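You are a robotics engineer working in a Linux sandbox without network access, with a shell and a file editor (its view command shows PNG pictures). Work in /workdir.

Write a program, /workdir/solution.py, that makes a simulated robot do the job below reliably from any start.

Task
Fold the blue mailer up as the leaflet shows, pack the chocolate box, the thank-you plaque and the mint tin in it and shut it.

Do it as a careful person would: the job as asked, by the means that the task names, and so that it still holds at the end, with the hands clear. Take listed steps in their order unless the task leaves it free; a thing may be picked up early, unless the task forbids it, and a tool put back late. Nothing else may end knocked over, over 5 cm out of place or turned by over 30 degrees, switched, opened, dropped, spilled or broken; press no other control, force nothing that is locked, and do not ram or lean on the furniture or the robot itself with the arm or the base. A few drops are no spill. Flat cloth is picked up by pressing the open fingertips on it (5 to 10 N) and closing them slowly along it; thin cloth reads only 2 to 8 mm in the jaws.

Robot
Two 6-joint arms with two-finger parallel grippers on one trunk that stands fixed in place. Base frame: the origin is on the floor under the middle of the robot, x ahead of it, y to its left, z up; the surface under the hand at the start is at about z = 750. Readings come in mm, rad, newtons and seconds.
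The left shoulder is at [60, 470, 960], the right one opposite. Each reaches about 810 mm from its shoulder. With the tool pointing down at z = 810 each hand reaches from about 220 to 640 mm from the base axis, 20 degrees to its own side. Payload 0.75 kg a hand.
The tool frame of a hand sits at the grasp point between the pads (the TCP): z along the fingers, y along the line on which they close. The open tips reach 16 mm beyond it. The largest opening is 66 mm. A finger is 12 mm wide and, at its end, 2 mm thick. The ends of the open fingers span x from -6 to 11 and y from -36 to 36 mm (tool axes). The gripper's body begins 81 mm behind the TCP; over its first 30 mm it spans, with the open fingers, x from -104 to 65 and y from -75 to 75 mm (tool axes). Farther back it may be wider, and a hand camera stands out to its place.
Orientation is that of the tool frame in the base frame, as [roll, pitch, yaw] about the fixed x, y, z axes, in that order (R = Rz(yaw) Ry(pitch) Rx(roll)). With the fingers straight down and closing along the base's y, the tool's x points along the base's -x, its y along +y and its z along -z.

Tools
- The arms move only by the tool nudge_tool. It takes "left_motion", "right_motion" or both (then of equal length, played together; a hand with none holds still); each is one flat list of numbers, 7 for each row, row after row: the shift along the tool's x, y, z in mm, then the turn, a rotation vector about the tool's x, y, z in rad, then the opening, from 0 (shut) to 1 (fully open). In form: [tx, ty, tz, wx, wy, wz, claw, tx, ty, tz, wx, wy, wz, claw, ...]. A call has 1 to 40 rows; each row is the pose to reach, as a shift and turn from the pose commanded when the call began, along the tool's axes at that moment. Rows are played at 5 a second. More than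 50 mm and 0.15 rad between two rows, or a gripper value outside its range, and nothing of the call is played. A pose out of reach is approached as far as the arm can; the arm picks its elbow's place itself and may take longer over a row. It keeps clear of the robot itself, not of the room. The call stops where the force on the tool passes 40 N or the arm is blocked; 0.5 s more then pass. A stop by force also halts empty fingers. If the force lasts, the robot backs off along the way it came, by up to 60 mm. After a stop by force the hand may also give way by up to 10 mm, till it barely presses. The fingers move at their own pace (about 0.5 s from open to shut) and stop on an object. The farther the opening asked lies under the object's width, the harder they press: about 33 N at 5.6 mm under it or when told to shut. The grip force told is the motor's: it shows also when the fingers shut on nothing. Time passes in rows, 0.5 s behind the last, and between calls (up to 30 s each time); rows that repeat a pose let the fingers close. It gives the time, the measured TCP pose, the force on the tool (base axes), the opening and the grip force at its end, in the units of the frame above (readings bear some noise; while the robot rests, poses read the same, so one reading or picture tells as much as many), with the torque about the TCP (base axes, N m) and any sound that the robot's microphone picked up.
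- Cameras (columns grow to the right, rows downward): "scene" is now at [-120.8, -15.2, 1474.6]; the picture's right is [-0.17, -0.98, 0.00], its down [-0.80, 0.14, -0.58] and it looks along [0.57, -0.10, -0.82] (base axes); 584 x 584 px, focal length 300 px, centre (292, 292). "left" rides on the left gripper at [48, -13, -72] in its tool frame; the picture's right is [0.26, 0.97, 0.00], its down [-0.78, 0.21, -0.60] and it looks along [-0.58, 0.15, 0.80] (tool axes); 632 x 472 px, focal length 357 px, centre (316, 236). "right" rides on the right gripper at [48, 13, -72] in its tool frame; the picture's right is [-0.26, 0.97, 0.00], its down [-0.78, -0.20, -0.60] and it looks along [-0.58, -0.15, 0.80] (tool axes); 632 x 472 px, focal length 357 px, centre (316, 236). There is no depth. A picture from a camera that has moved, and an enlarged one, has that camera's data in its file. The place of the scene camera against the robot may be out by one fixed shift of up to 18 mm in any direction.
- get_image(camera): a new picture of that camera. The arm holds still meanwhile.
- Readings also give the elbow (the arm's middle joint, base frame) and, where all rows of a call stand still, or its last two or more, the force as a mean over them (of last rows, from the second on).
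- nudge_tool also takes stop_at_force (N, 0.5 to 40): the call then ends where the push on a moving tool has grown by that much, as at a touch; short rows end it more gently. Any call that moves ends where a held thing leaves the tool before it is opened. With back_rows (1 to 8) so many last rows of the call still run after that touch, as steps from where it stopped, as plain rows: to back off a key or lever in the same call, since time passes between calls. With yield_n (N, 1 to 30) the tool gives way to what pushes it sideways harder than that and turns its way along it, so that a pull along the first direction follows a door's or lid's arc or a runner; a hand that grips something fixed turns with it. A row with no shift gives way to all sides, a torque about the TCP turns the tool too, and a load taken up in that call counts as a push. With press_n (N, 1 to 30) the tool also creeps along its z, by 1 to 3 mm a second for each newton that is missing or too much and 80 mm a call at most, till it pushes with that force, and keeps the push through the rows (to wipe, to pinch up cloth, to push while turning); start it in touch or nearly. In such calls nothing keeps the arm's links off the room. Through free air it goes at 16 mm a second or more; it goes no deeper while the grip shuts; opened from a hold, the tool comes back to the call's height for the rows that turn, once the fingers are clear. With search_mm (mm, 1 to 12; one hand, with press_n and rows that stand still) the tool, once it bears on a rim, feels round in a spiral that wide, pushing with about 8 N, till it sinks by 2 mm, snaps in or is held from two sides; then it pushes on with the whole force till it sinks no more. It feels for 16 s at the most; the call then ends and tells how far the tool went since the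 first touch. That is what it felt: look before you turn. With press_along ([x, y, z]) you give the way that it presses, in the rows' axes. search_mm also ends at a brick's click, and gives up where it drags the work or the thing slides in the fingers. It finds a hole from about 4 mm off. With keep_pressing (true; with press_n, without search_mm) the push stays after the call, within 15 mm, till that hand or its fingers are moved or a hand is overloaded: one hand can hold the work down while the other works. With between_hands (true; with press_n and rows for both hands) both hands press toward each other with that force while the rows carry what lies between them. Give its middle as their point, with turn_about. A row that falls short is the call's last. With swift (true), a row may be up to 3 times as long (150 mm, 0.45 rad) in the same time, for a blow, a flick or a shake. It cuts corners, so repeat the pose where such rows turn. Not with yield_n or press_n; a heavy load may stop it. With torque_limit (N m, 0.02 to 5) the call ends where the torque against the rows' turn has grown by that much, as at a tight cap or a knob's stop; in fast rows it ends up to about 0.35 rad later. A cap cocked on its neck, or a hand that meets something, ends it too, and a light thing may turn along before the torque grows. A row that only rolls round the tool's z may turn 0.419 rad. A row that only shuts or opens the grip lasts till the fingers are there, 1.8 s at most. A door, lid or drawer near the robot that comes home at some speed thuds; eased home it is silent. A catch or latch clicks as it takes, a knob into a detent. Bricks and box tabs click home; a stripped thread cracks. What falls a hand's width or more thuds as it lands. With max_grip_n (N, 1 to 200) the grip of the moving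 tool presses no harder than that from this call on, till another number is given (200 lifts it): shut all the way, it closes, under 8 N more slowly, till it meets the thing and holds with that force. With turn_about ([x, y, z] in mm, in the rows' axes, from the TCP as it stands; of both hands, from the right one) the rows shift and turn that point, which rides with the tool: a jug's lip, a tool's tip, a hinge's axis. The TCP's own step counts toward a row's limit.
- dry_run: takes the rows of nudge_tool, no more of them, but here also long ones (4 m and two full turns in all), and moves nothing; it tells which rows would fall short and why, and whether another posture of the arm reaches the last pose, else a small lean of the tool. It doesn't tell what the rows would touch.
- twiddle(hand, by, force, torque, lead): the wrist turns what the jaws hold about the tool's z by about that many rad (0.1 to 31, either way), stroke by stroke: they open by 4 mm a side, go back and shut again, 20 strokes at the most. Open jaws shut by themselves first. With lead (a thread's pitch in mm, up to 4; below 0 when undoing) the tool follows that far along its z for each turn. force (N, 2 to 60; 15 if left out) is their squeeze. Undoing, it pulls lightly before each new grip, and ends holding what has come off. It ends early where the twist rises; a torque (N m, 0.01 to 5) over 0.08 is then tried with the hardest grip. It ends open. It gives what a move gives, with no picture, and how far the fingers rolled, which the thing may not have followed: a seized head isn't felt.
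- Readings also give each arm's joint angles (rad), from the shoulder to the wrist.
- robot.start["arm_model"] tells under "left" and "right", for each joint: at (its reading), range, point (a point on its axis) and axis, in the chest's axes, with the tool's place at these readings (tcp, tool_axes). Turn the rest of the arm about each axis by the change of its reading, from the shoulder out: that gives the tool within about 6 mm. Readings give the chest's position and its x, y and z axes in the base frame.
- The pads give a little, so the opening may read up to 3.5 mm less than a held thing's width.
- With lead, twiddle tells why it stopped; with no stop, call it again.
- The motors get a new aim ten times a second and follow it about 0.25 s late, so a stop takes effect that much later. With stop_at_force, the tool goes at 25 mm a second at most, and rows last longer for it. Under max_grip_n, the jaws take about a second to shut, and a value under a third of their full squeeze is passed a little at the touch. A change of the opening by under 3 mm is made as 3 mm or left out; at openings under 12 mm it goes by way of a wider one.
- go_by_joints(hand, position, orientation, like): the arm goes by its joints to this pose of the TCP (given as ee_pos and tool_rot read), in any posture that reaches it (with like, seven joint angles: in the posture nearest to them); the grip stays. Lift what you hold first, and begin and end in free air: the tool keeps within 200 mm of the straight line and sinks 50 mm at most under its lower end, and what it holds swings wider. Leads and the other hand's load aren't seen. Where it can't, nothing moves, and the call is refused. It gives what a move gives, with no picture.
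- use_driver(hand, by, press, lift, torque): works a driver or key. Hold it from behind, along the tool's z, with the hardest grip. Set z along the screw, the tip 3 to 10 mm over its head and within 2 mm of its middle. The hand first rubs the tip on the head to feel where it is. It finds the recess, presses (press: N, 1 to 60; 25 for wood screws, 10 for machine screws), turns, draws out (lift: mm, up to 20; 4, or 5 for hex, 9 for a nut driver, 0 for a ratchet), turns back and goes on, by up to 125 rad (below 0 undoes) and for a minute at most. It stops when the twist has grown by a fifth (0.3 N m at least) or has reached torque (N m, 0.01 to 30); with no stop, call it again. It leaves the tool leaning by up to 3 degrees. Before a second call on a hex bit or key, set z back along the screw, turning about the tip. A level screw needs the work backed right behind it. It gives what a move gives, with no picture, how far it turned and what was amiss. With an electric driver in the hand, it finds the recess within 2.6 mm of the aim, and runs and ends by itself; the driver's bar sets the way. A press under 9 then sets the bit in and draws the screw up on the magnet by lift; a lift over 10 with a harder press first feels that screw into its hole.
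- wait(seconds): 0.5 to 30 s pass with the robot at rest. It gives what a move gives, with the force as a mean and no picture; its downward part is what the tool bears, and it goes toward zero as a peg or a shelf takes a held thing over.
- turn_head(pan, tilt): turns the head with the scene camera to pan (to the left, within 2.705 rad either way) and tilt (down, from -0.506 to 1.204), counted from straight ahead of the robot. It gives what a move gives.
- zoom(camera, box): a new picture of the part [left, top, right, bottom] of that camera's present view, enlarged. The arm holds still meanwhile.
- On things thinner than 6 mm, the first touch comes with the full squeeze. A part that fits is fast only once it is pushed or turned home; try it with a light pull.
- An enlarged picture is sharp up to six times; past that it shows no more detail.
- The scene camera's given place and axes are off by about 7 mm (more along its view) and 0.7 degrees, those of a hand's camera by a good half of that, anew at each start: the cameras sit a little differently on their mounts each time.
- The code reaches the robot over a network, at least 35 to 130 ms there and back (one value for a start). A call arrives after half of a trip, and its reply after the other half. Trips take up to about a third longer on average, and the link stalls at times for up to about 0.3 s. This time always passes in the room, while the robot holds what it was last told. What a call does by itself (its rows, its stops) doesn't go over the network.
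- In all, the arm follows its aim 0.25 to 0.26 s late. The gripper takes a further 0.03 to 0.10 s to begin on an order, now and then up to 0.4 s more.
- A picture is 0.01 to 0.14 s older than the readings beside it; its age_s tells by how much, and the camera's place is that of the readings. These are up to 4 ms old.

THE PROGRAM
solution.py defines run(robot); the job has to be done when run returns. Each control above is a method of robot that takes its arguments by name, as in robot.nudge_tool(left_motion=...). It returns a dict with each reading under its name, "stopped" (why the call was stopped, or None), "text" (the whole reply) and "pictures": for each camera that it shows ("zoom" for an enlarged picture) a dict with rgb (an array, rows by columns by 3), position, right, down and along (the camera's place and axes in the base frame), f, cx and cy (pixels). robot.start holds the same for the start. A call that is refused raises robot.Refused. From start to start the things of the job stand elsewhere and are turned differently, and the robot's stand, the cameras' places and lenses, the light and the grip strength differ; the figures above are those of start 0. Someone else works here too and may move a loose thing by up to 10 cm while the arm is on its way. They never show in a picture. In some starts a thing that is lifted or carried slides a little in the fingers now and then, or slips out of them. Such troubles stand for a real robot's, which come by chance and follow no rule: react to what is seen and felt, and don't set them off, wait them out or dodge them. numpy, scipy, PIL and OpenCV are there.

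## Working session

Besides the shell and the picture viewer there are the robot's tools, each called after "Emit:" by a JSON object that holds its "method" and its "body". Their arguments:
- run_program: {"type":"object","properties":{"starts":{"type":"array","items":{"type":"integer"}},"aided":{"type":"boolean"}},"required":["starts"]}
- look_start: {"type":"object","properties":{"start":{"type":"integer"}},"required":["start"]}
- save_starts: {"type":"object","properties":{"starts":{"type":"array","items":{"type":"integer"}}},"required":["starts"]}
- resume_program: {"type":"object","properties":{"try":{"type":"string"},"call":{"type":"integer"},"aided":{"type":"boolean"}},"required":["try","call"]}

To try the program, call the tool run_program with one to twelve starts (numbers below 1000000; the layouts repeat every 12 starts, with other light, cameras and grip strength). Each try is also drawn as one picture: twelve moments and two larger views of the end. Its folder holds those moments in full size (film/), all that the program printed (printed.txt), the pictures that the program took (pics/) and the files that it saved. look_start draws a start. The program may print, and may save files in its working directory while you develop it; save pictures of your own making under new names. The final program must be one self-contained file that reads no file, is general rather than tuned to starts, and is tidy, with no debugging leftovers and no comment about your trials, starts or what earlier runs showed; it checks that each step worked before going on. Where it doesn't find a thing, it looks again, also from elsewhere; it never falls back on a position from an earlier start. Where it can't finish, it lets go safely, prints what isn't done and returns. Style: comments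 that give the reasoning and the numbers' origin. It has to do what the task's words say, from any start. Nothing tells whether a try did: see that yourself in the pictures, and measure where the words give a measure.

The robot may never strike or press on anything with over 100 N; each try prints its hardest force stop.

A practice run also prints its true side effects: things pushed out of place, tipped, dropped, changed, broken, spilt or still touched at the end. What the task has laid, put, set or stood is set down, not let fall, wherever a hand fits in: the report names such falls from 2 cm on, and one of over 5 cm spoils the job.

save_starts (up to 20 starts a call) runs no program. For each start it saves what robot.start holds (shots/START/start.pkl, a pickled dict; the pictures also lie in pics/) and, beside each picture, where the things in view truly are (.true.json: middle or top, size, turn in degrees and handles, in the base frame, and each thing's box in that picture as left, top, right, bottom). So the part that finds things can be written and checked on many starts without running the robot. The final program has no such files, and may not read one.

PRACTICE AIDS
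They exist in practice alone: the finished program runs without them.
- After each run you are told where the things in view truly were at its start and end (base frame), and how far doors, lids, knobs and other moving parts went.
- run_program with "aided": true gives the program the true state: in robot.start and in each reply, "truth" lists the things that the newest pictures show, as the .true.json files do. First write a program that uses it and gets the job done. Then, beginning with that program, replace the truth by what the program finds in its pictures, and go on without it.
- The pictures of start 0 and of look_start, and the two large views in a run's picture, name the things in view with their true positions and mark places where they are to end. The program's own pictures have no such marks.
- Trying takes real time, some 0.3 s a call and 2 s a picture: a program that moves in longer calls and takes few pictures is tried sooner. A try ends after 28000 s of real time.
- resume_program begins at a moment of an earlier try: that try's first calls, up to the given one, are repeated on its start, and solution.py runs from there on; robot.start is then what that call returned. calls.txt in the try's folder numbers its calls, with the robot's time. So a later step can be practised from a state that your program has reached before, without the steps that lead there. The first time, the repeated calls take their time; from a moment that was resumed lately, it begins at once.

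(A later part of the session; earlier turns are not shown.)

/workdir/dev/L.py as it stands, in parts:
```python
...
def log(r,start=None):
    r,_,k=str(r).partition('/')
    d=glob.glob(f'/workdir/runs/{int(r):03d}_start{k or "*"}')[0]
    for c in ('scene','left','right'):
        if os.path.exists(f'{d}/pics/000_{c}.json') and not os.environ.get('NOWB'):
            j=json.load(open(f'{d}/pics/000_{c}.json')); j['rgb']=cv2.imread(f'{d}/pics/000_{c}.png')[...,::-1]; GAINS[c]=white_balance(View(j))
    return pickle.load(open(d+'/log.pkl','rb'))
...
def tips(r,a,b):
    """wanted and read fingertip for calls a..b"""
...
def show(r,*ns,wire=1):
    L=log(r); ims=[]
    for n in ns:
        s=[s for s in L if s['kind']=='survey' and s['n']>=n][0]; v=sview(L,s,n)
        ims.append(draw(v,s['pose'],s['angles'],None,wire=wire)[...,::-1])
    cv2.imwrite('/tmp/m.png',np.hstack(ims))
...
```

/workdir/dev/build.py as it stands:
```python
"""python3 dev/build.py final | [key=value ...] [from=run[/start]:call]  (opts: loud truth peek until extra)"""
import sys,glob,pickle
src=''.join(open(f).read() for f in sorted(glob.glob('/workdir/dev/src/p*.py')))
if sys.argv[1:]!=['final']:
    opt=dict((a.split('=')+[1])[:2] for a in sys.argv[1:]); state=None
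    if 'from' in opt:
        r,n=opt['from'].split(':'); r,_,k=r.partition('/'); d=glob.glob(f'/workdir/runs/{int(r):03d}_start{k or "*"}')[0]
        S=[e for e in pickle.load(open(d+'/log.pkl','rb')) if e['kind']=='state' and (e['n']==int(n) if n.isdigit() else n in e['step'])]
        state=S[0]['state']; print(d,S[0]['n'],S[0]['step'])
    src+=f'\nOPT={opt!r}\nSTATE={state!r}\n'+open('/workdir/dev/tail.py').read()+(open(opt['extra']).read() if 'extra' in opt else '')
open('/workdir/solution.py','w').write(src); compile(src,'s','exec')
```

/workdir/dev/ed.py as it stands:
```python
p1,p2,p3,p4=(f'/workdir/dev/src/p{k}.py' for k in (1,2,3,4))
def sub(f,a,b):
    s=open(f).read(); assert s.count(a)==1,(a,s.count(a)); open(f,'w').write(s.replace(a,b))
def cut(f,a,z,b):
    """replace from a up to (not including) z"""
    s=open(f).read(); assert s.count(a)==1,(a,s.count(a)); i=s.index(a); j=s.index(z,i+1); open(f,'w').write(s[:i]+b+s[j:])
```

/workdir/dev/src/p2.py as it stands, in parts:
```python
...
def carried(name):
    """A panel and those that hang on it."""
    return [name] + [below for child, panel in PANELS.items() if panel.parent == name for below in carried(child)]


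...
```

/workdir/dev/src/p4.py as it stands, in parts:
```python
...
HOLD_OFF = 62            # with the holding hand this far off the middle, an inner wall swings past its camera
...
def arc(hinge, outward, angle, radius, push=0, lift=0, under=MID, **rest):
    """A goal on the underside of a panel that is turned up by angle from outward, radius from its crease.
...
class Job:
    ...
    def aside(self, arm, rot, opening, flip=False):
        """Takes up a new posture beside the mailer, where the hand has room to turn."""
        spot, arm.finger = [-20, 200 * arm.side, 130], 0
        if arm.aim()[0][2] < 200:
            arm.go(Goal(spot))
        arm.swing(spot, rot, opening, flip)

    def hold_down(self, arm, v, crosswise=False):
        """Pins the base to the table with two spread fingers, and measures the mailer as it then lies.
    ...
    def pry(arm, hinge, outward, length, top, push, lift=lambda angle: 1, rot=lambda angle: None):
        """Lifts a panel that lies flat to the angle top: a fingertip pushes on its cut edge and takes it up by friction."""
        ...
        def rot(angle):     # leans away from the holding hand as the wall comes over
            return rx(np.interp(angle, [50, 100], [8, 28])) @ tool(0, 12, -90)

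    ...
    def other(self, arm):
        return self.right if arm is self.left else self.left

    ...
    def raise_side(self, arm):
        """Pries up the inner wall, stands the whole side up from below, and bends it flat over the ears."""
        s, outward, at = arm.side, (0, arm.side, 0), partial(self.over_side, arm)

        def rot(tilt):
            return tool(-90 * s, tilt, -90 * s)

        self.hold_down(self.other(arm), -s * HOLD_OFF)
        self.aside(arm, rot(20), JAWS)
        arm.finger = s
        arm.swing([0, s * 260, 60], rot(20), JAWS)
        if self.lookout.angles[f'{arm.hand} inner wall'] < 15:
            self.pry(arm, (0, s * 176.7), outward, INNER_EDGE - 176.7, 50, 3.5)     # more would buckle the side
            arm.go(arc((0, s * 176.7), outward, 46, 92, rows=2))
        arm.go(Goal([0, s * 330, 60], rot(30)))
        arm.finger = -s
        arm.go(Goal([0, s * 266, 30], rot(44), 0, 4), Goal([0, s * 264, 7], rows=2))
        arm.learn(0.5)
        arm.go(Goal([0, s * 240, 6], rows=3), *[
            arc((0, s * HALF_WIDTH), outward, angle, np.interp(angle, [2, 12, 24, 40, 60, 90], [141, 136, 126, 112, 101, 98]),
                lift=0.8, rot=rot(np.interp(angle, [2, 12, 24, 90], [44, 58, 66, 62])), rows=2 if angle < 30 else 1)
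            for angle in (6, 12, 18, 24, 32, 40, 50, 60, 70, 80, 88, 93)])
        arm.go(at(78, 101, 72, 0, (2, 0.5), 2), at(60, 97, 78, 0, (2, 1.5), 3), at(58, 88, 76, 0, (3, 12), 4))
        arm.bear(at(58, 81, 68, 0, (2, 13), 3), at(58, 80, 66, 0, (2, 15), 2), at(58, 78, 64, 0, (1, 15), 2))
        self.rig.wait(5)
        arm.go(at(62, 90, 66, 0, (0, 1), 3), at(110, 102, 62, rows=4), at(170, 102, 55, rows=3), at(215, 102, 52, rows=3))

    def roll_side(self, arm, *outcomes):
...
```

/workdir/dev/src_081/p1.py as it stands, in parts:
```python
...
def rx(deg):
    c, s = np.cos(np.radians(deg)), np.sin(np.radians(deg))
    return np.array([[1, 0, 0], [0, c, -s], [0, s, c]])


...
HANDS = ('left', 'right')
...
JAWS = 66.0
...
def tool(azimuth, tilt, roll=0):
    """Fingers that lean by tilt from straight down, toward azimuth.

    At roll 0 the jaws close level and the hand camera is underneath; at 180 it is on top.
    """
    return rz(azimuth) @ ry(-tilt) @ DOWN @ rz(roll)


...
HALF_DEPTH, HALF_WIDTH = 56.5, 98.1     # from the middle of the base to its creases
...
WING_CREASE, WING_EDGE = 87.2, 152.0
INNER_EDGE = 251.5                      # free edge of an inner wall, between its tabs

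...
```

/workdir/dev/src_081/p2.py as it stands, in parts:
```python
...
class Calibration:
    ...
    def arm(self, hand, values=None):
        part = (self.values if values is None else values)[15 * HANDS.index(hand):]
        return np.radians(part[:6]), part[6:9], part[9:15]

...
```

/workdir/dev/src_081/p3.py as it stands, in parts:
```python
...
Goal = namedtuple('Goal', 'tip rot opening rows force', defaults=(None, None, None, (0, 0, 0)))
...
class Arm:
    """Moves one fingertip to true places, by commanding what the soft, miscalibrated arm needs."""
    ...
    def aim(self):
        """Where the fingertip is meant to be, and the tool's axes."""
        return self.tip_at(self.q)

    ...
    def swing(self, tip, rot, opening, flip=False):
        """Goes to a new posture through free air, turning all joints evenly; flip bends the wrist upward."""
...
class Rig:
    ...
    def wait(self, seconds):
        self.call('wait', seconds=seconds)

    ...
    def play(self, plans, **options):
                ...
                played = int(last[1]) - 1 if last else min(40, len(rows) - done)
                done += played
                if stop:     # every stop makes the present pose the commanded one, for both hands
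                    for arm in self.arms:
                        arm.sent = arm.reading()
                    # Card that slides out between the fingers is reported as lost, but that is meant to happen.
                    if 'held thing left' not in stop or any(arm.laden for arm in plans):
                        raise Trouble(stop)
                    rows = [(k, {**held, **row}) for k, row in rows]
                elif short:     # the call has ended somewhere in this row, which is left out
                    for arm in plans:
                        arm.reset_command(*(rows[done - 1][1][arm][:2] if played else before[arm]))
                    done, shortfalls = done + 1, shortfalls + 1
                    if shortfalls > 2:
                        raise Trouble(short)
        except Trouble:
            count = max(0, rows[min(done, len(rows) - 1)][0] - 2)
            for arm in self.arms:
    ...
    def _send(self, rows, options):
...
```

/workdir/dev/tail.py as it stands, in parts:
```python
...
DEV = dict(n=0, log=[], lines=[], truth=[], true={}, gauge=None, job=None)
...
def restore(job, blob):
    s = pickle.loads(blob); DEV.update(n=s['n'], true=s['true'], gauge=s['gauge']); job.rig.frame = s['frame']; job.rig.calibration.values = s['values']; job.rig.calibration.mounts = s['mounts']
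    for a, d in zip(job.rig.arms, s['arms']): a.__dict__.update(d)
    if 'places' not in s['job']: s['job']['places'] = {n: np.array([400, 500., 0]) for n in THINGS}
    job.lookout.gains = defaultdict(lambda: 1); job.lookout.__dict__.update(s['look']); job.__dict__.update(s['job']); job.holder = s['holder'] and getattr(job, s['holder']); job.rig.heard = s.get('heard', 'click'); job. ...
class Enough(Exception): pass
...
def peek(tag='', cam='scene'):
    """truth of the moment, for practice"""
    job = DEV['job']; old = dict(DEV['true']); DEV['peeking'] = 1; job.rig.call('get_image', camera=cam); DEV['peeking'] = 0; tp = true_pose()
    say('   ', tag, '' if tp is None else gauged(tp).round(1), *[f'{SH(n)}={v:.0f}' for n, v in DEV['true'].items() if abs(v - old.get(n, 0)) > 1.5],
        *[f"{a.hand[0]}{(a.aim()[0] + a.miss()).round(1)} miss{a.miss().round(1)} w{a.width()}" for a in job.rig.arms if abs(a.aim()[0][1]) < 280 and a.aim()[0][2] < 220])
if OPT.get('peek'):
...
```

```bash
cd /workdir && python3 - <<'E'
exec(open('dev/L.py').read())
tips('81/32',292,302)
show('81/32',348,377)
E
cat dev/x_split.py
```

```text
292 l [-0. 60.  3.] miss [-0.7  3.1  1.1] [0.3 0.1 0.5] F [  0.   0. -14.] w 56 55.4
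292 r [   0. -225.   58.] miss [2.  2.9 3.5] [ 1.3 -0.3 -0.9] F [ 0.  3. -2.] w 66 65.9
293 r [   0. -242.   67.] miss [0.9 0.7 0.4] [ 0.2 -0.   0.2] F [0. 0. 0.] w 66 65.9
294 r [   0. -330.   60.] miss [1.  0.5 2.2] [ 0.3 -0.6 -0.2] F [0. 0. 0.] w 66 65.9
295 r [   0. -264.    7.] miss [ 2.3 -0.1 -0.2] [ 0.  -0.1 -0. ] F [0. 0. 0.] w 0 0.0
296 r [  0. -94.  99.] miss [0.7 1.4 0.2] [ 0.4  0.  -0.2] F [ 0.  1. -0.] w 0 0.0
297 r [  0. -58.  88.] miss [-1.5  0.8 -3.5] [-1.6 -0.2  0.7] F [  0.   3. -12.] w 0 0.0
298 r [  0. -58.  81.] miss [-1.8 -2.6 -2.8] [-2.4 -1.3  1.1] F [  0.   2. -13.] w 0 0.0
299 r [  0. -58.  80.] miss [-1.9 -4.  -3.5] [-3.2 -1.3  1.3] F [  0.   2. -15.] w 0 0.0
300 r [  0. -58.  78.] miss [-1.9 -4.1 -2.8] [-2.8 -1.5  1.4] F [  0.   1. -15.] w 0 0.0
301 l [-0. 60.  3.] miss [0.3 3.  0.7] [0.3 0.2 0.8] F [  0.   0. -14.] w 56 55.4
301 r [  0. -58.  78.] miss [-2.  -3.8 -3. ] [-3.1 -1.5  1.5] F [  0.   1. -15.] w 0 0.0
302 r [  -0. -215.  102.] miss [0.4 0.1 2.5] [ 0.3 -0.3 -0.1] F [0. 0. 0.] w 0 0.0

_go = Arm.go
def go(self, *goals, **o):
    if len(goals) > 5 and self.hand == 'right':
        for g in goals:
            _go(self, g, **o); peek(str(np.round(g.tip)))
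        raise Enough
    else: _go(self, *goals, **o)
Arm.go = go
```

View /tmp/m.png

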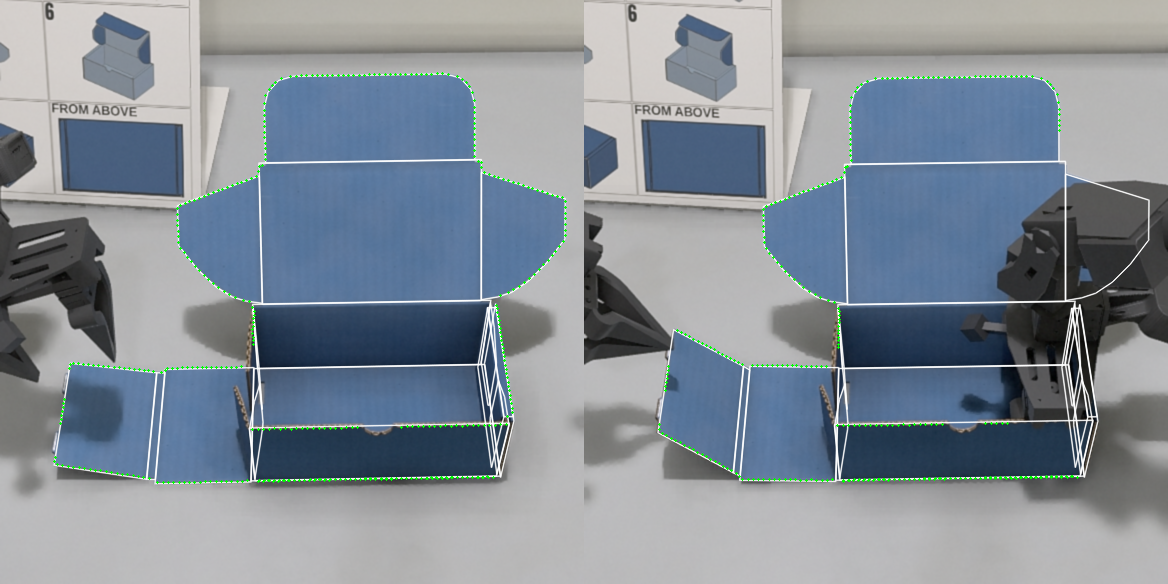

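```bash
cd /workdir && cat > dev/x_split.py <<'E'

_go = Arm.go
def go(self, *goals, **o):
    if DEV.get('split') or len(goals) > 10 and goals[0].tip[2] < 8:
        DEV['split'] = 1
        for g in goals:
            _go(self, g, **o); peek(str(np.round(g.tip)))
        if goals[-1].tip[1] * self.side > 200: raise Enough
    else: _go(self, *goals, **o)
Arm.go = go
E
python3 dev/build.py loud extra=dev/x_split.py from=81/32:377
```

```text
/workdir/runs/081_start32 377 raise the left side
```

Emit:
{"method": "resume_program", "body": {"try": "081_start32", "call": 377, "aided": true}}

```text
start 32: the program ran to its end; ended at 797 s after 0 calls; force stops 1, the hardest at 40 N; side effects: gift box is still touched; gift box right inner is still touched; picture: runs/083_start32/film.png
truly, at the start (base frame, mm): blue mailer middle [343.0, -31.0, 751.0], turned -57.0 degrees; chocolate box middle [323.0, 376.0, 758.0], turned -72.0 degrees; blue mailer inside top [346.0, -29.0, 753.0], turned -57.0 degrees; thank-you plaque middle [319.0, -282.0, 758.0], turned -71.0 degrees; mint tin middle [459.0, -374.0, 758.0], turned -100.0 degrees; blue mailer left back ear middle [356.0, 120.0, 751.0], turned to 0.0 degrees (shut 90.0, open 0.0); blue mailer back wall middle [422.0, 20.0, 751.0], turned to -0.0 degrees (shut 90.0, open 0.0); blue mailer left outer wall middle [269.0, 83.0, 751.0], turned to -0.0 degrees (shut 90.0, open 0.0); blue mailer left wall top middle [247.0, 118.0, 751.0], turned to 0.0 degrees (shut 90.0, open 0.0); blue mailer left lid wing middle [437.0, 166.0, 751.0], turned to 0.0 degrees (shut 90.0, open 0.0); blue mailer lid middle [500.0, 70.0, 751.0], turned to -0.0 degrees (shut 90.0, open 0.0); blue mailer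 left front ear middle [200.0, 20.0, 751.0], turned to -0.0 degrees (shut 90.0, open 0.0); blue mailer left inner wall middle [225.0, 151.0, 751.0], turned to 0.0 degrees (shut 90.0, open 0.0); blue mailer front wall middle [264.0, -82.0, 751.0], turned to -0.0 degrees (shut 90.0, open 0.0); blue mailer right back ear middle [486.0, -82.0, 751.0], turned to 0.0 degrees (shut 90.0, open 0.0); blue mailer right front ear middle [330.0, -182.0, 751.0], turned to -0.0 degrees (shut 90.0, open 0.0)
truly, at the end (base frame, mm): blue mailer middle [400.0, -25.0, 751.0], turned -90.0 degrees; chocolate box middle [325.0, 480.0, 758.0], turned -90.0 degrees; blue mailer inside top [404.0, -25.0, 753.0], turned -90.0 degrees; thank-you plaque middle [315.0, -474.0, 758.0], turned -89.0 degrees; mint tin middle [456.0, -477.0, 758.0], turned -90.0 degrees; blue mailer right inner wall middle [400.0, -117.0, 790.0], turned to 90.6 degrees (shut 90.0, open 0.0); blue mailer right outer wall middle [400.0, -124.0, 789.0], turned to 89.6 degrees (shut 90.0, open 0.0); blue mailer right front ear middle [369.0, -121.0, 788.0], turned to 89.5 degrees (shut 90.0, open 0.0); blue mailer right back ear middle [433.0, -120.0, 789.0], turned to 89.5 degrees (shut 90.0, open 0.0); blue mailer right wall top middle [400.0, -121.0, 827.0], turned to 89.8 degrees (shut 90.0, open 0.0); blue mailer left inner wall middle [398.0, 179.0, 786.0], turned to 9.8 degrees (shut 90.0, open 0.0); blue mailer front wall middle [343.0, -26.0, 789.0], turned to 90.1 degrees (shut 90.0, open 0.0); blue mailer back wall middle [458.0, -25.0, 789.0], turned to 87.8 degrees (shut 90.0, open 0.0); blue mailer left wall top middle [398.0, 151.0, 758.0], turned to 33.5 degrees (shut 90.0, open 0.0); blue mailer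 left outer wall middle [398.0, 111.0, 754.0], turned to 3.1 degrees (shut 90.0, open 0.0); blue mailer right lid wing middle [495.0, -139.0, 868.0], turned to 13.8 degrees (shut 90.0, open 0.0)
truly, parts that move: blue mailer left back ear turns from 90 (shut) to 0 (open) degrees: 0 at the start, -78.9 to 172 on the way, 85.5 at the end; blue mailer back wall turns from 90 (shut) to 0 (open) degrees: -0 at the start, -0.1 to 162.1 on the way, 87.8 at the end; blue mailer left outer wall turns from 90 (shut) to 0 (open) degrees: -0 at the start, -0.7 to 11.4 on the way, 3.1 at the end; blue mailer left wall top turns from 90 (shut) to 0 (open) degrees: 0 at the start, 0 to 33.5 on the way, 33.5 at the end; blue mailer left lid wing turns from 90 (shut) to 0 (open) degrees: 0 at the start, 0 to 0.3 on the way, 0.2 at the end; blue mailer lid turns from 90 (shut) to 0 (open) degrees: -0 at the start, -73.9 to 3 on the way, -45.1 at the end; blue mailer left front ear turns from 90 (shut) to 0 (open) degrees: -0 at the start, -57.4 to 172 on the way, 71.5 at the end; blue mailer left inner wall turns from 90 (shut) to 0 (open) degrees: 0 at the start, -0.2 to 30.8 on the way, 9.8 at the end
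ERROR AttributeError("Can't get local object 'restore.<locals>.<lambda>'") [('run', 1886), ('run', 1134), ('insist', 1144), ('attempt', 1854), ('snapshot', 1842)]
```

```bash
cd /workdir && sed -i "s/job.lookout.gains = defaultdict(lambda: 1); /job.lookout.gains = dict.fromkeys(('scene', 'left', 'right'), 1); /" dev/tail.py && python3 dev/build.py loud extra=dev/x_split.py from=81/32:377
```

```text
/workdir/runs/081_start32 377 raise the left side
```

Emit:
{"method": "resume_program", "body": {"try": "081_start32", "call": 377, "aided": true}}

```text
start 32: the program ran to its end; ended at 823 s after 29 calls; force stops 0; side effects: gift box is still touched; gift box left inner is still touched; gift box lid is still touched; gift box right inner is still touched; picture: runs/084_start32/film.png
truly, at the start (base frame, mm): blue mailer middle [343.0, -31.0, 751.0], turned -57.0 degrees; chocolate box middle [323.0, 376.0, 758.0], turned -72.0 degrees; blue mailer inside top [346.0, -29.0, 753.0], turned -57.0 degrees; thank-you plaque middle [319.0, -282.0, 758.0], turned -71.0 degrees; mint tin middle [459.0, -374.0, 758.0], turned -100.0 degrees; blue mailer left back ear middle [356.0, 120.0, 751.0], turned to 0.0 degrees (shut 90.0, open 0.0); blue mailer back wall middle [422.0, 20.0, 751.0], turned to -0.0 degrees (shut 90.0, open 0.0); blue mailer left outer wall middle [269.0, 83.0, 751.0], turned to -0.0 degrees (shut 90.0, open 0.0); blue mailer left wall top middle [247.0, 118.0, 751.0], turned to 0.0 degrees (shut 90.0, open 0.0); blue mailer left lid wing middle [437.0, 166.0, 751.0], turned to 0.0 degrees (shut 90.0, open 0.0); blue mailer lid middle [500.0, 70.0, 751.0], turned to -0.0 degrees (shut 90.0, open 0.0); blue mailer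 left front ear middle [200.0, 20.0, 751.0], turned to -0.0 degrees (shut 90.0, open 0.0); blue mailer left inner wall middle [225.0, 151.0, 751.0], turned to 0.0 degrees (shut 90.0, open 0.0); blue mailer front wall middle [264.0, -82.0, 751.0], turned to -0.0 degrees (shut 90.0, open 0.0); blue mailer right back ear middle [486.0, -82.0, 751.0], turned to 0.0 degrees (shut 90.0, open 0.0); blue mailer right front ear middle [330.0, -182.0, 751.0], turned to -0.0 degrees (shut 90.0, open 0.0)
truly, at the end (base frame, mm): blue mailer middle [400.0, -25.0, 751.0], turned -89.0 degrees; chocolate box middle [325.0, 480.0, 758.0], turned -90.0 degrees; blue mailer inside top [404.0, -25.0, 753.0], turned -89.0 degrees; thank-you plaque middle [315.0, -474.0, 758.0], turned -89.0 degrees; mint tin middle [456.0, -477.0, 758.0], turned -90.0 degrees; blue mailer right inner wall middle [400.0, -117.0, 790.0], turned to 90.5 degrees (shut 90.0, open 0.0); blue mailer right outer wall middle [401.0, -124.0, 789.0], turned to 89.7 degrees (shut 90.0, open 0.0); blue mailer left inner wall middle [398.0, 175.0, 794.0], turned to 11.5 degrees (shut 90.0, open 0.0); blue mailer right wall top middle [400.0, -121.0, 827.0], turned to 89.8 degrees (shut 90.0, open 0.0); blue mailer left wall top middle [398.0, 150.0, 762.0], turned to 35.4 degrees (shut 90.0, open 0.0); blue mailer front wall middle [343.0, -26.0, 789.0], turned to 90.1 degrees (shut 90.0, open 0.0); blue mailer back wall middle [458.0, -25.0, 789.0], turned to 87.9 degrees (shut 90.0, open 0.0); blue mailer left outer wall middle [398.0, 110.0, 756.0], turned to 6.4 degrees (shut 90.0, open 0.0); blue mailer left front ear middle [367.0, 76.0, 788.0], turned to 75.3 degrees (shut 90.0, open 0.0); blue mailer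 left back ear middle [431.0, 72.0, 789.0], turned to 85.5 degrees (shut 90.0, open 0.0); blue mailer left lid wing middle [498.0, 90.0, 863.0], turned to 0.2 degrees (shut 90.0, open 0.0)
truly, parts that move: blue mailer left back ear turns from 90 (shut) to 0 (open) degrees: 0 at the start, 0 to 85.5 on the way, 85.5 at the end; blue mailer back wall turns from 90 (shut) to 0 (open) degrees: -0 at the start, -0 to 87.9 on the way, 87.9 at the end; blue mailer left outer wall turns from 90 (shut) to 0 (open) degrees: -0 at the start, -0 to 6.4 on the way, 6.4 at the end; blue mailer left wall top turns from 90 (shut) to 0 (open) degrees: 0 at the start, 0 to 35.4 on the way, 35.4 at the end; blue mailer left lid wing turns from 90 (shut) to 0 (open) degrees: 0 at the start, 0 to 0.2 on the way, 0.2 at the end; blue mailer lid turns from 90 (shut) to 0 (open) degrees: -0 at the start, -45.1 to -0 on the way, -45.1 at the end; blue mailer left front ear turns from 90 (shut) to 0 (open) degrees: -0 at the start, -0 to 75.3 on the way, 75.3 at the end; blue mailer left inner wall turns from 90 (shut) to 0 (open) degrees: 0 at the start, 0 to 11.5 on the way, 11.5 at the end
377 RAISE THE LEFT SIDE t=797
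384     [  0. 251.   5.] [399.6 -24.8   1.1] lwt=27 l[ -3.6 236.6   9.7] miss[ -3.6 -14.8   4.8] w65.9 r[  0.8 -60.7   3.1] miss[ 0.7 -1.3  0.3] w55.8
386     [  0. 251.   9.] [399.6 -24.8   1.1] l[ -3.7 235.7  13.9] miss[ -3.7 -15.4   5. ] w65.9 r[  0.8 -60.7   3.1] miss[ 0.7 -1.3  0.3] w55.8
388     [  0. 251.  13.] [399.6 -24.8   1.1] l[ -3.8 236.1  17.2] miss[ -3.8 -14.6   4.5] w65.9 r[  0.8 -60.7   3.1] miss[ 0.8 -1.2  0.3] w55.8
390     [  0. 250.  17.] [399.6 -24.8   1.1] l[ -3.8 235.8  21.6] miss[ -3.8 -14.1   5. ] w65.9 r[  0.8 -60.7   3.1] miss[ 0.8 -1.2  0.3] w55.8
392     [  0. 249.  22.] [399.6 -24.8   1.1] l[ -4.1 235.6  26.4] miss[ -4.1 -13.1   4.7] w65.9 r[  0.8 -60.7   3.1] miss[ 0.8 -1.2  0.3] w55.8
394     [  0. 247.  27.] [399.6 -24.8   1.1] l[ -3.9 233.8  31.5] miss[ -3.9 -13.3   4.9] w65.9 r[  0.8 -60.7   3.1] miss[ 0.8 -1.2  0.3] w55.8
396     [  0. 245.  33.] [399.6 -24.8   1.1] l[ -5.1 231.2  36.6] miss[ -5.1 -13.4   3.9] w65.9 r[  0.8 -60.7   3.1] miss[ 0.8 -1.2  0.3] w55.8
398     [  0. 242.  38.] [399.8 -24.8   1.2] l[ -5.1 229.4  42.2] miss[ -5.1 -12.2   3.8] w65.9 r[  0.8 -60.7   3.1] miss[ 0.8 -1.2  0.3] w55.8
400     [  0. 238.  44.] [399.8 -24.8   1.2] l[ -5.5 226.5  47.6] miss[ -5.5 -11.7   3.7] w65.9 r[  0.8 -60.7   3.1] miss[ 0.8 -1.2  0.3] w55.8
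402     [  0. 234.  49.] [399.8 -24.8   1.2] lwt=31 l[ -6.  223.4  51.8] miss[ -6.  -10.8   2.6] w65.9 r[  0.8 -60.7   3.1] miss[ 0.8 -1.2  0.3] w55.8
404     [  0. 230.  54.] [399.8 -24.8   1.2] lwt=33 l[ -5.6 219.9  55.6] miss[ -5.6 -10.    1.6] w65.9 r[  0.8 -60.7   3.1] miss[ 0.8 -1.2  0.3] w55.8
406     [  0. 225.  58.] [399.8 -24.8   1.2] lwt=35 l[ -5.6 215.8  59.5] miss[-5.6 -9.2  1. ] w65.9 r[  0.8 -60.7   3.1] miss[ 0.8 -1.2  0.3] w55.8
```

```bash
cd /workdir && sed -i "s/len(goals) > 10 and/len(goals) == 13 and/; s/if goals\[-1\].tip\[1\] \* self.side > 200/if 200 < goals[-1].tip[1] * self.side < 220/" dev/x_split.py && python3 dev/build.py loud extra=dev/x_split.py from=81/32:377
```

```text
/workdir/runs/081_start32 377 raise the left side
```

Emit:
{"method": "resume_program", "body": {"try": "081_start32", "call": 377, "aided": true}}

```text
start 32: the program ran to its end; ended at 851 s after 56 calls; force stops 0; side effects: gift box is still touched; gift box lid is still touched; gift box right inner is still touched; picture: runs/085_start32/film.png
truly, at the start (base frame, mm): blue mailer middle [343.0, -31.0, 751.0], turned -57.0 degrees; chocolate box middle [323.0, 376.0, 758.0], turned -72.0 degrees; blue mailer inside top [346.0, -29.0, 753.0], turned -57.0 degrees; thank-you plaque middle [319.0, -282.0, 758.0], turned -71.0 degrees; mint tin middle [459.0, -374.0, 758.0], turned -100.0 degrees; blue mailer left back ear middle [356.0, 120.0, 751.0], turned to 0.0 degrees (shut 90.0, open 0.0); blue mailer back wall middle [422.0, 20.0, 751.0], turned to -0.0 degrees (shut 90.0, open 0.0); blue mailer left outer wall middle [269.0, 83.0, 751.0], turned to -0.0 degrees (shut 90.0, open 0.0); blue mailer left wall top middle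 [247.0, 118.0, 751.0], turned to 0.0 degrees (shut 90.0, open 0.0); blue mailer left lid wing middle [437.0, 166.0, 751.0], turned to 0.0 degrees (shut 90.0, open 0.0); blue mailer lid middle [500.0, 70.0, 751.0], turned to -0.0 degrees (shut 90.0, open 0.0); blue mailer left front ear middle [200.0, 20.0, 751.0], turned to -0.0 degrees (shut 90.0, open 0.0); blue mailer left inner wall middle [225.0, 151.0, 751.0], turned to 0.0 degrees (shut 90.0, open 0.0); blue mailer front wall middle [264.0, -82.0, 751.0], turned to -0.0 degrees (shut 90.0, open 0.0); blue mailer right back ear middle [486.0, -82.0, 751.0], turned to 0.0 degrees (shut 90.0, open 0.0); blue mailer right front ear middle [330.0, -182.0, 751.0], turned to -0.0 degrees (shut 90.0, open 0.0)
truly, at the end (base frame, mm): blue mailer middle [400.0, -25.0, 751.0], turned -89.0 degrees; chocolate box middle [325.0, 480.0, 758.0], turned -90.0 degrees; blue mailer inside top [404.0, -25.0, 753.0], turned -89.0 degrees; thank-you plaque middle [315.0, -474.0, 758.0], turned -89.0 degrees; mint tin middle [456.0, -477.0, 758.0], turned -90.0 degrees; blue mailer right inner wall middle [401.0, -117.0, 790.0], turned to 90.5 degrees (shut 90.0, open 0.0); blue mailer right outer wall middle [401.0, -124.0, 789.0], turned to 89.7 degrees (shut 90.0, open 0.0); blue mailer right wall top middle [401.0, -120.0, 827.0], turned to 89.7 degrees (shut 90.0, open 0.0); blue mailer left inner wall middle [398.0, 176.0, 791.0], turned to 10.6 degrees (shut 90.0, open 0.0); blue mailer front wall middle [344.0, -26.0, 789.0], turned to 90.5 degrees (shut 90.0, open 0.0); blue mailer back wall middle [458.0, -25.0, 789.0], turned to 87.9 degrees (shut 90.0, open 0.0); blue mailer left wall top middle [398.0, 150.0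, 760.0], turned to 35.4 degrees (shut 90.0, open 0.0); blue mailer left outer wall middle [398.0, 111.0, 755.0], turned to 5.1 degrees (shut 90.0, open 0.0); blue mailer right lid wing middle [495.0, -139.0, 868.0], turned to 13.7 degrees (shut 90.0, open 0.0); blue mailer left lid wing middle [498.0, 91.0, 863.0], turned to 0.2 degrees (shut 90.0, open 0.0); blue mailer lid middle [499.0, -24.0, 864.0], turned to -45.1 degrees (shut 90.0, open 0.0)
truly, parts that move: blue mailer left back ear turns from 90 (shut) to 0 (open) degrees: 0 at the start, 0 to 85.5 on the way, 85.5 at the end; blue mailer back wall turns from 90 (shut) to 0 (open) degrees: -0 at the start, -0 to 87.9 on the way, 87.9 at the end; blue mailer left outer wall turns from 90 (shut) to 0 (open) degrees: -0 at the start, -0 to 11.8 on the way, 5.1 at the end; blue mailer left wall top turns from 90 (shut) to 0 (open) degrees: 0 at the start, 0 to 73.7 on the way, 35.4 at the end; blue mailer left lid wing turns from 90 (shut) to 0 (open) degrees: 0 at the start, 0 to 0.2 on the way, 0.2 at the end; blue mailer lid turns from 90 (shut) to 0 (open) degrees: -0 at the start, -45.1 to -0 on the way, -45.1 at the end; blue mailer left front ear turns from 90 (shut) to 0 (open) degrees: -0 at the start, -0 to 78.5 on the way, 75.2 at the end; blue mailer left inner wall turns from 90 (shut) to 0 (open) degrees: 0 at the start, 0 to 24.2 on the way, 10.6 at the end
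 miss[ 0.9 -1.7  5.1] w0.0 r[  0.9 -60.6   3.1] miss[ 0.9 -1.1  0.3] w55.8
400     [  0. 185.  72.] [399.8 -24.8   1.2] liw=18 lwt=54 l[  0.6 183.5  76.7] miss[ 0.6 -1.3  4.4] w0.0 r[  0.9 -60.6   3.1] miss[ 0.9 -1.1  0.3] w55.8
402     [  0. 168.  82.] [399.8 -24.8   1.2] liw=21 lwt=65 l[ -0.1 166.4  86.2] miss[-0.1 -1.2  4.1] w0.0 r[  0.9 -60.6   3.1] miss[ 0.9 -1.1  0.3] w55.8
404     [  0. 150.  88.] [399.8 -24.8   1.2] liw=24 lwt=74 l[  0.1 149.2  92.5] miss[ 0.1 -0.6  4.4] w0.0 r[  0.9 -60.6   3.1] miss[ 0.9 -1.1  0.3] w55.8
406     [  0. 134.  95.] [399.8 -24.8   1.2] liw=11 lwt=36 low=5 l[ -1.8 131.1  99.6] miss[-1.8 -2.5  4.7] w0.0 r[  0.9 -60.6   3.1] miss[ 0.9 -1.1  0.3] w55.8
408     [  0. 117.  99.] [399.8 -24.8   1.2] l[ -3.6 114.1 103.6] miss[-3.6 -2.6  4.9] w0.0 r[  0.9 -60.6   3.1] miss[ 0.9 -1.1  0.3] w55.8
410     [  0. 103.  99.] [399.8 -24.8   1.2] l[ -3.4 100.3 101.8] miss[-3.4 -2.6  2.3] w0.0 r[  0.9 -60.6   3.1] miss[ 0.9 -1.1  0.3] w55.8
412     [ 0. 94. 99.] [399.8 -24.8   1.2] l[ -2.5  92.6 100.6] miss[-2.5 -1.8  1.2] w0.0 r[  0.9 -60.6   3.1] miss[ 0.9 -1.1  0.3] w55.8
414     [  0  78 101] [399.8 -24.8   1.2] l[ -8.2  73.1 101.1] miss[-8.2 -4.9  0.1] w0.0 r[  0.9 -60.6   3.1] miss[ 0.9 -1.1  0.3] w55.8
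416     [ 0 60 97] [399.8 -24.8   1.2] l[-8.1 56.4 94.8] miss[-8.1 -3.6 -2.2] w0.0 r[  0.9 -60.6   3.1] miss[ 0.9 -1.1  0.3] w55.8
418     [ 0 58 88] [399.8 -24.8   1.2] lfe=78 l[-11.1  55.5  79.6] miss[-11.1  -2.5  -8.4] w0.0 r[  0.9 -60.6   3. ] miss[ 0.9 -1.1  0.2] w55.4
420     [ 0 58 81] [399.8 -24.8   1.2] lfe=74 l[-11.9  57.1  72.6] miss[-11.9  -0.9  -8.4] w0.0 r[  0.9 -60.6   3.1] miss[ 0.9 -1.1  0.3] w55.4
422     [ 0 58 80] [399.8 -24.8   1.2] lfe=72 l[-12.1  57.9  71. ] miss[-12.1  -0.1  -9. ] w0.0 r[  0.9 -60.5   3.1] miss[ 0.9 -1.   0.3] w55.4
424     [ 0 58 78] [399.8 -24.8   1.2] l[-12.2  58.4  69.2] miss[-12.2   0.4  -8.8] w0.0 r[  0.9 -60.5   3.1] miss[ 0.9 -1.   0.3] w55.4
427     [ 0 62 90] [399.8 -24.8   1.2] lfe=75 l[-2.7 62.1 89.1] miss[-2.7  0.1 -0.9] w0.0 r[  0.9 -60.5   3.1] miss[ 0.9 -1.   0.3] w55.4
429     [  0 110 102] [399.8 -24.8   1.2] l[ -1.3 109.3 103.9] miss[-1.3 -0.7  1.9] w0.0 r[  0.9 -60.5   3.1] miss[ 0.9 -1.   0.3] w55.8
431     [  0 170 102] [399.8 -24.8   1.2] l[  0.3 169.7 104.8] miss[ 0.3 -0.3  2.8] w0.0 r[  0.9 -60.5   3.1] miss[ 0.9 -1.   0.3] w55.8
433     [  0 215 102] [399.8 -24.8   1.2] l[ -0.5 214.3 105.8] miss[-0.5 -0.7  3.8] w0.0 r[  0.9 -60.5   3.1] miss[ 0.9 -1.   0.3] w55.8
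```

```bash
cd /workdir && python3 - <<'E'
exec(open('dev/ed.py').read())
sub(p4,'''        arm.go(Goal([0, s * 330, 60], rot(30)))
        arm.finger = -s
        arm.go(Goal([0, s * 266, 30], rot(44), 0, 4), Goal([0, s * 264, 7], rows=2))''','''        arm.go(Goal([0, s * 330, 60], rot(30)))
        arm.finger = -s
        arm.go(Goal([0, s * 280, 50], rot(44), 0, 6))
        arm.go(Goal([0, s * 266, 30]), Goal([0, s * 264, 7], rows=2))''')
s=open('dev/x_split.py').read().replace("if 200 < goals[-1].tip[1] * self.side < 220: raise Enough","raise Enough").replace("DEV['split'] = 1","peek('before')")
open('dev/x_split.py','w').write(s)
s=open('dev/tail.py').read().replace('''for a in job.rig.arms if abs(a.aim()[0][1]) < 280 and''','''for a in job.rig.arms if a is not job.holder and abs(a.aim()[0][1]) < 280 and''')
open('dev/tail.py','w').write(s)
E
python3 dev/build.py loud extra=dev/x_split.py from=81/32:321
```

```text
/workdir/runs/081_start32 321 raise the left side
```

Emit:
{"method": "resume_program", "body": {"try": "081_start32", "call": 321, "aided": true}}

```text
start 32: the program ran to its end; ended at 742 s after 53 calls; force stops 0; side effects: gift box is still touched; gift box left inner is still touched; gift box lid is still touched; picture: runs/086_start32/film.png
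truly, at the start (base frame, mm): blue mailer middle [343.0, -31.0, 751.0], turned -57.0 degrees; chocolate box middle [323.0, 376.0, 758.0], turned -72.0 degrees; blue mailer inside top [346.0, -29.0, 753.0], turned -57.0 degrees; thank-you plaque middle [319.0, -282.0, 758.0], turned -71.0 degrees; mint tin middle [459.0, -374.0, 758.0], turned -100.0 degrees; blue mailer left back ear middle [356.0, 120.0, 751.0], turned to 0.0 degrees (shut 90.0, open 0.0); blue mailer back wall middle [422.0, 20.0, 751.0], turned to -0.0 degrees (shut 90.0, open 0.0); blue mailer left outer wall middle [269.0, 83.0, 751.0], turned to -0.0 degrees (shut 90.0, open 0.0); blue mailer left wall top middle [247.0, 118.0, 751.0], turned to 0.0 degrees (shut 90.0, open 0.0); blue mailer left lid wing middle [437.0, 166.0, 751.0], turned to 0.0 degrees (shut 90.0, open 0.0); blue mailer lid middle [500.0, 70.0, 751.0], turned to -0.0 degrees (shut 90.0, open 0.0); blue mailer left front ear middle [200.0, 20.0, 751.0], turned to -0.0 degrees (shut 90.0, open 0.0); blue mailer left inner wall middle [225.0, 151.0, 751.0], turned to 0.0 degrees (shut 90.0, open 0.0); blue mailer front wall middle [264.0, -82.0, 751.0], turned to -0.0 degrees (shut 90.0, open 0.0); blue mailer right back ear middle [486.0, -82.0, 751.0], turned to 0.0 degrees (shut 90.0, open 0.0); blue mailer right front ear middle [330.0, -182.0, 751.0], turned to -0.0 degrees (shut 90.0, open 0.0)
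truly, at the end (base frame, mm): blue mailer middle [401.0, -24.0, 751.0], turned -90.0 degrees; chocolate box middle [325.0, 480.0, 758.0], turned -90.0 degrees; blue mailer inside top [405.0, -23.0, 753.0], turned -90.0 degrees; thank-you plaque middle [315.0, -474.0, 758.0], turned -89.0 degrees; mint tin middle [456.0, -477.0, 758.0], turned -90.0 degrees; blue mailer left inner wall middle [401.0, 62.0, 867.0], turned to 21.8 degrees (shut 90.0, open 0.0); blue mailer left wall top middle [400.0, 78.0, 830.0], turned to 4.8 degrees (shut 90.0, open 0.0); blue mailer right inner wall middle [402.0, -115.0, 790.0], turned to 90.2 degrees (shut 90.0, open 0.0); blue mailer right outer wall middle [402.0, -122.0, 789.0], turned to 89.6 degrees (shut 90.0, open 0.0); blue mailer right front ear middle [369.0, -119.0, 789.0], turned to 89.5 degrees (shut 90.0, open 0.0); blue mailer right back ear middle [435.0, -118.0, 789.0], turned to 89.5 degrees (shut 90.0, open 0.0); blue mailer right wall top middle [402.0, -119.0, 827.0], turned to 89.3 degrees (shut 90.0, open 0.0); blue mailer left outer wall middle [400.0, 76.0, 789.0], turned to 87.7 degrees (shut 90.0, open 0.0); blue mailer left front ear middle [368.0, 71.0, 789.0], turned to 89.3 degrees (shut 90.0, open 0.0); blue mailer left back ear middle [433.0, 72.0, 789.0], turned to 89.3 degrees (shut 90.0, open 0.0); blue mailer front wall middle [343.0, -24.0, 789.0], turned to 87.7 degrees (shut 90.0, open 0.0)
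truly, parts that move: blue mailer left back ear turns from 90 (shut) to 0 (open) degrees: 0 at the start, -78.9 to 172 on the way, 89.3 at the end; blue mailer back wall turns from 90 (shut) to 0 (open) degrees: -0 at the start, -0.1 to 162.1 on the way, 87.7 at the end; blue mailer left outer wall turns from 90 (shut) to 0 (open) degrees: -0 at the start, -0 to 87.7 on the way, 87.7 at the end; blue mailer left wall top turns from 90 (shut) to 0 (open) degrees: 0 at the start, -1.3 to 15 on the way, 4.8 at the end; blue mailer left lid wing turns from 90 (shut) to 0 (open) degrees: 0 at the start, 0 to 0.3 on the way, 0.2 at the end; blue mailer lid turns from 90 (shut) to 0 (open) degrees: -0 at the start, -73.9 to 3 on the way, -43.5 at the end; blue mailer left front ear turns from 90 (shut) to 0 (open) degrees: -0 at the start, -57.4 to 172 on the way, 89.3 at the end; blue mailer left inner wall turns from 90 (shut) to 0 (open) degrees: 0 at the start, -0.2 to 38.6 on the way, 21.8 at the end
321 RAISE THE LEFT SIDE t=680
325   at [399.1 -20.9   1.3] err [-0.  -0.5 -0.2] 3 looks
329   at [399.1 -20.7   1.3] err [-0.2 -0.3 -0.2] 
337   at [398.7 -22.6   1.9] err [-0.6 -0.2  0.5] 
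348     before [400.4 -22.6   1.4] liw=14 l[ -0.3 262.7   7.9] miss[-0.3 -1.3  0.9] w15.8
350     [  0 240   6] [400.8 -22.8   1.2] l[  2.3 247.4   4.2] miss[ 2.3  7.4 -1.8] w0.0
352     [  0. 236.  15.] [401.2 -23.    0.7] liw=18 l[  3.4 244.1  13.2] miss[ 3.4  7.6 -1.4] w0.0
354     [  0. 231.  28.] [401.2 -23.    0.7] liw=26 lwt=6 low=2 l[ -0.1 231.   28.6] miss[-0.1 -0.5  0.3] w0.0
356     [  0. 223.  41.] [401.2 -23.    0.7] low=7 l[ -0.1 222.8  41.3] miss[-0.1 -0.3  0.7] w0.0
358     [  0. 214.  51.] [401.2 -23.    0.7] liw=29 lwt=9 low=10 l[ -0.8 212.7  52. ] miss[-0.8 -1.1  0.6] w0.0
360     [  0. 200.  63.] [401.2 -23.    0.7] liw=31 low=19 l[ -0.4 198.6  66.4] miss[-0.4 -1.2  3.1] w0.0
362     [  0. 185.  72.] [401.2 -23.    0.7] liw=38 lwt=14 low=23 l[  0.6 185.5  75. ] miss[0.6 0.7 2.7] w0.0
364     [  0. 168.  82.] [401.2 -23.    0.7] liw=27 lwt=8 low=42 lfe=83 l[ -2.3 167.4  84.7] miss[-2.3 -0.2  2.6] w0.0
366     [  0. 150.  88.] [401.2 -23.    0.7] liw=25 low=54 lfe=85 l[ -1.7 149.6  90.8] miss[-1.7 -0.2  2.6] w0.0
368     [  0. 134.  95.] [401.4 -23.    0.6] low=64 l[ -0.6 133.3  97.5] miss[-0.6 -0.3  2.6] w0.0
370     [  0. 117.  99.] [401.4 -23.1   0.6] lbe=88 low=74 l[ -1.6 115.5 102.3] miss[-1.6 -1.2  3.7] w0.0
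372     [  0. 103.  99.] [401.4 -23.1   0.6] low=83 l[ -2.9 103.5  98.7] miss[-2.9  0.6 -0.7] w0.0
374     [ 0. 94. 99.] [401.4 -23.1   0.6] low=88 l[-1.6 94.9 99.7] miss[-1.6  0.5  0.3] w0.0
```

```bash
cd /workdir && python3 - <<'E'
exec(open('dev/L.py').read())
for e in log('86/32'):
    if e['kind']=='nudge_tool' and 330<e['n']<352: print(e['n'],e['r']['time_s'],round(e['arms']['left'][1]),e['r']['left_width'],e['r']['left_finger_force'],e['r']['left_contact_force'])
for r in ['81/32','81/22','81/23','78/17']:
    print(r,[(e['n'],h[0],round(e['arms'][h][1]),e['r'][h+'_width']) for e in log(r) if e['kind']=='nudge_tool' for h in HANDS if abs(e['arms'][h][1]-e['r'][h+'_width'])>4 and not (e['arms'][h][1]==0 and 40<e['r'][h+'_width']<55)])
E
```

```text
331 696.8 20 20.2 0.1 [1.4, -1.9, -1.5]
332 698.0 20 20.2 0.1 [2.5, -1.6, -0.7]
333 698.9 20 20.2 0.1 [1.5, -1.6, -1.7]
334 699.7 20 20.2 0.1 [1.6, -2.4, -1.7]
335 700.5 20 20.2 0.0 [1.7, -1.6, -1.4]
338 705.7 20 20.2 0.1 [-6.3, 6.3, -1.3]
339 709.7 66 65.9 0.0 [7.6, -5.7, -1.1]
340 711.1 66 65.9 0.0 [1.5, -1.3, 3.5]
341 712.4 66 65.9 0.1 [1.2, -0.9, 4.1]
342 714.4 66 65.9 0.5 [-7.1, 12.0, 7.0]
343 722.2 66 65.9 0.5 [-0.2, 3.0, -3.3]
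344 723.3 66 65.9 0.2 [7.4, -4.9, -4.2]
345 724.6 66 65.9 0.1 [6.8, -2.5, -4.2]
346 726.4 0 41.0 0.1 [1.3, -0.9, 2.2]
347 728.0 0 15.8 0.0 [-6.2, 4.1, 6.4]
349 729.4 0 0.0 21.0 [-8.5, 8.5, 5.3]
351 730.5 0 0.0 21.3 [1.1, 7.1, 4.6]
81/32 [(194, 'r', 0, 5.0), (306, 'r', 0, 12.6), (307, 'r', 0, 12.6), (308, 'r', 0, 9.0), (309, 'r', 0, 9.0), (310, 'r', 0, 9.0), (311, 'r', 0, 9.4), (312, 'r', 0, 9.0), (344, 'l', 0, 38.9)]
81/22 [(181, 'r', 0, 5.4), (293, 'r', 0, 14.0), (294, 'r', 0, 14.4), (295, 'r', 0, 13.0), (296, 'r', 0, 13.0), (297, 'r', 0, 10.4), (298, 'r', 0, 10.4), (310, 'r', 0, 12.2), (311, 'r', 0, 12.6), (312, 'r', 0, 9.0), (313, 'r', 0, 9.0), (314, 'r', 0, 9.0), (315, 'r', 0, 9.0), (357, 'l', 0, 17.6), (358, 'l', 0, 18.4), (359, 'l', 0, 16.2), (360, 'l', 0, 15.8), (361, 'l', 0, 13.3), (362, 'l', 0, 12.6), (375, 'l', 0, 9.0), (376, 'l', 0, 9.0)]
81/23 [(317, 'r', 0, 14.3), (318, 'r', 0, 14.7), (319, 'r', 0, 13.6), (320, 'r', 0, 14.0), (321, 'r', 0, 12.6), (322, 'r', 0, 12.6), (334, 'r', 0, 12.2), (335, 'r', 0, 12.6), (336, 'r', 0, 10.5), (337, 'r', 0, 10.5), (338, 'r', 0, 9.1), (339, 'r', 0, 9.1), (382, 'l', 0, 12.6), (383, 'l', 0, 12.6), (384, 'l', 0, 9.1), (385, 'l', 0, 9.1)]
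78/17 [(177, 'r', 0, 4.9), (289, 'r', 0, 15.1), (290, 'r', 0, 15.1), (291, 'r', 0, 12.5), (292, 'r', 0, 12.5), (293, 'r', 0, 10.4), (294, 'r', 0, 9.9), (306, 'r', 0, 9.1), (307, 'r', 0, 9.4), (350, 'l', 0, 16.4), (351, 'l', 0, 16.1), (352, 'l', 0, 11.2), (353, 'l', 0, 10.4), (354, 'l', 0, 9.4), (355, 'l', 0, 9.1), (535, 'r', 40, 44.2)]
```

```bash
cd /workdir && python3 - <<'E'
exec(open('dev/ed.py').read())
sub(p3,'''                    rows = [(k, {**held, **row}) for k, row in rows]
''','''                    for arm in set(self.arms) - set(plans):
                        self._send([{arm: held[arm]}], {})
''')
sub(p4,'''        def rot(tilt):
            return tool(-90 * s, tilt, -90 * s)

        self.hold_down(self.other(arm), -s * HOLD_OFF)
        self.aside(arm, rot(20), JAWS)
        arm.finger = s
        arm.swing([0, s * 260, 60], rot(20), JAWS)
        if self.lookout.angles[f'{arm.hand} inner wall'] < 15:
            self.pry(arm, (0, s * 176.7), outward, INNER_EDGE - 176.7, 50, 3.5)     # more would buckle the side
            arm.go(arc((0, s * 176.7), outward, 46, 92, rows=2))
''','''        def rot(tilt):
            return tool(-90 * s, tilt, -90 * s)

        def on_inner(outer, slope, opening, length=58, rows=None):
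            tip = sum(r * rx(angle)[:, 1] for r, angle in ((HALF_WIDTH, 0), (SIDE_WALL, outer), (length, slope)))
            return Goal(tip * [1, s, 1], rot(90 - slope), opening, rows)

        self.hold_down(self.other(arm), -s * HOLD_OFF)
        angles, hinge = self.lookout.angles, (0, s * (HALF_WIDTH + SIDE_WALL))
        outer, slope = np.cumsum([angles[name] for name in carried(f'{arm.hand} outer wall')])[[0, 2]]
        self.aside(arm, rot(20), JAWS)
        arm.finger = s
        arm.swing([0, s * 270, 100], rot(20), JAWS)
        if slope < 10:
            self.pry(arm, hinge, outward, INNER_EDGE - abs(hinge[1]), 50, 3.5)     # more would buckle the side
            arm.go(arc(hinge, outward, 46, 92, rows=2))
        elif slope > 32:     # so far bent, it would only give way to a finger; the side is first pulled up by it
            arm.finger = 0
            arm.go(on_inner(outer, slope, 40, 110), on_inner(outer, slope, 40), on_inner(outer, slope, 0, rows=5))
            arm.go(*[on_inner(*state, 0, rows=2) for state in np.linspace((outer, slope), (88, 75), 7)])
            self.rig.wait(5)
            arm.go(on_inner(60, 65, 0), on_inner(30, 55, 0), on_inner(30, 55, 40, rows=3), on_inner(30, 55, 40, 110))
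''')
sub(p1,'''INNER_EDGE = 251.5 ''','''SIDE_WALL = 78.6                        # from the base to the middle of a side's top
INNER_EDGE = 251.5 ''')
E
python3 dev/build.py loud peek until=roll from=81/32:377
```

```text
/workdir/runs/081_start32 377 raise the left side
```

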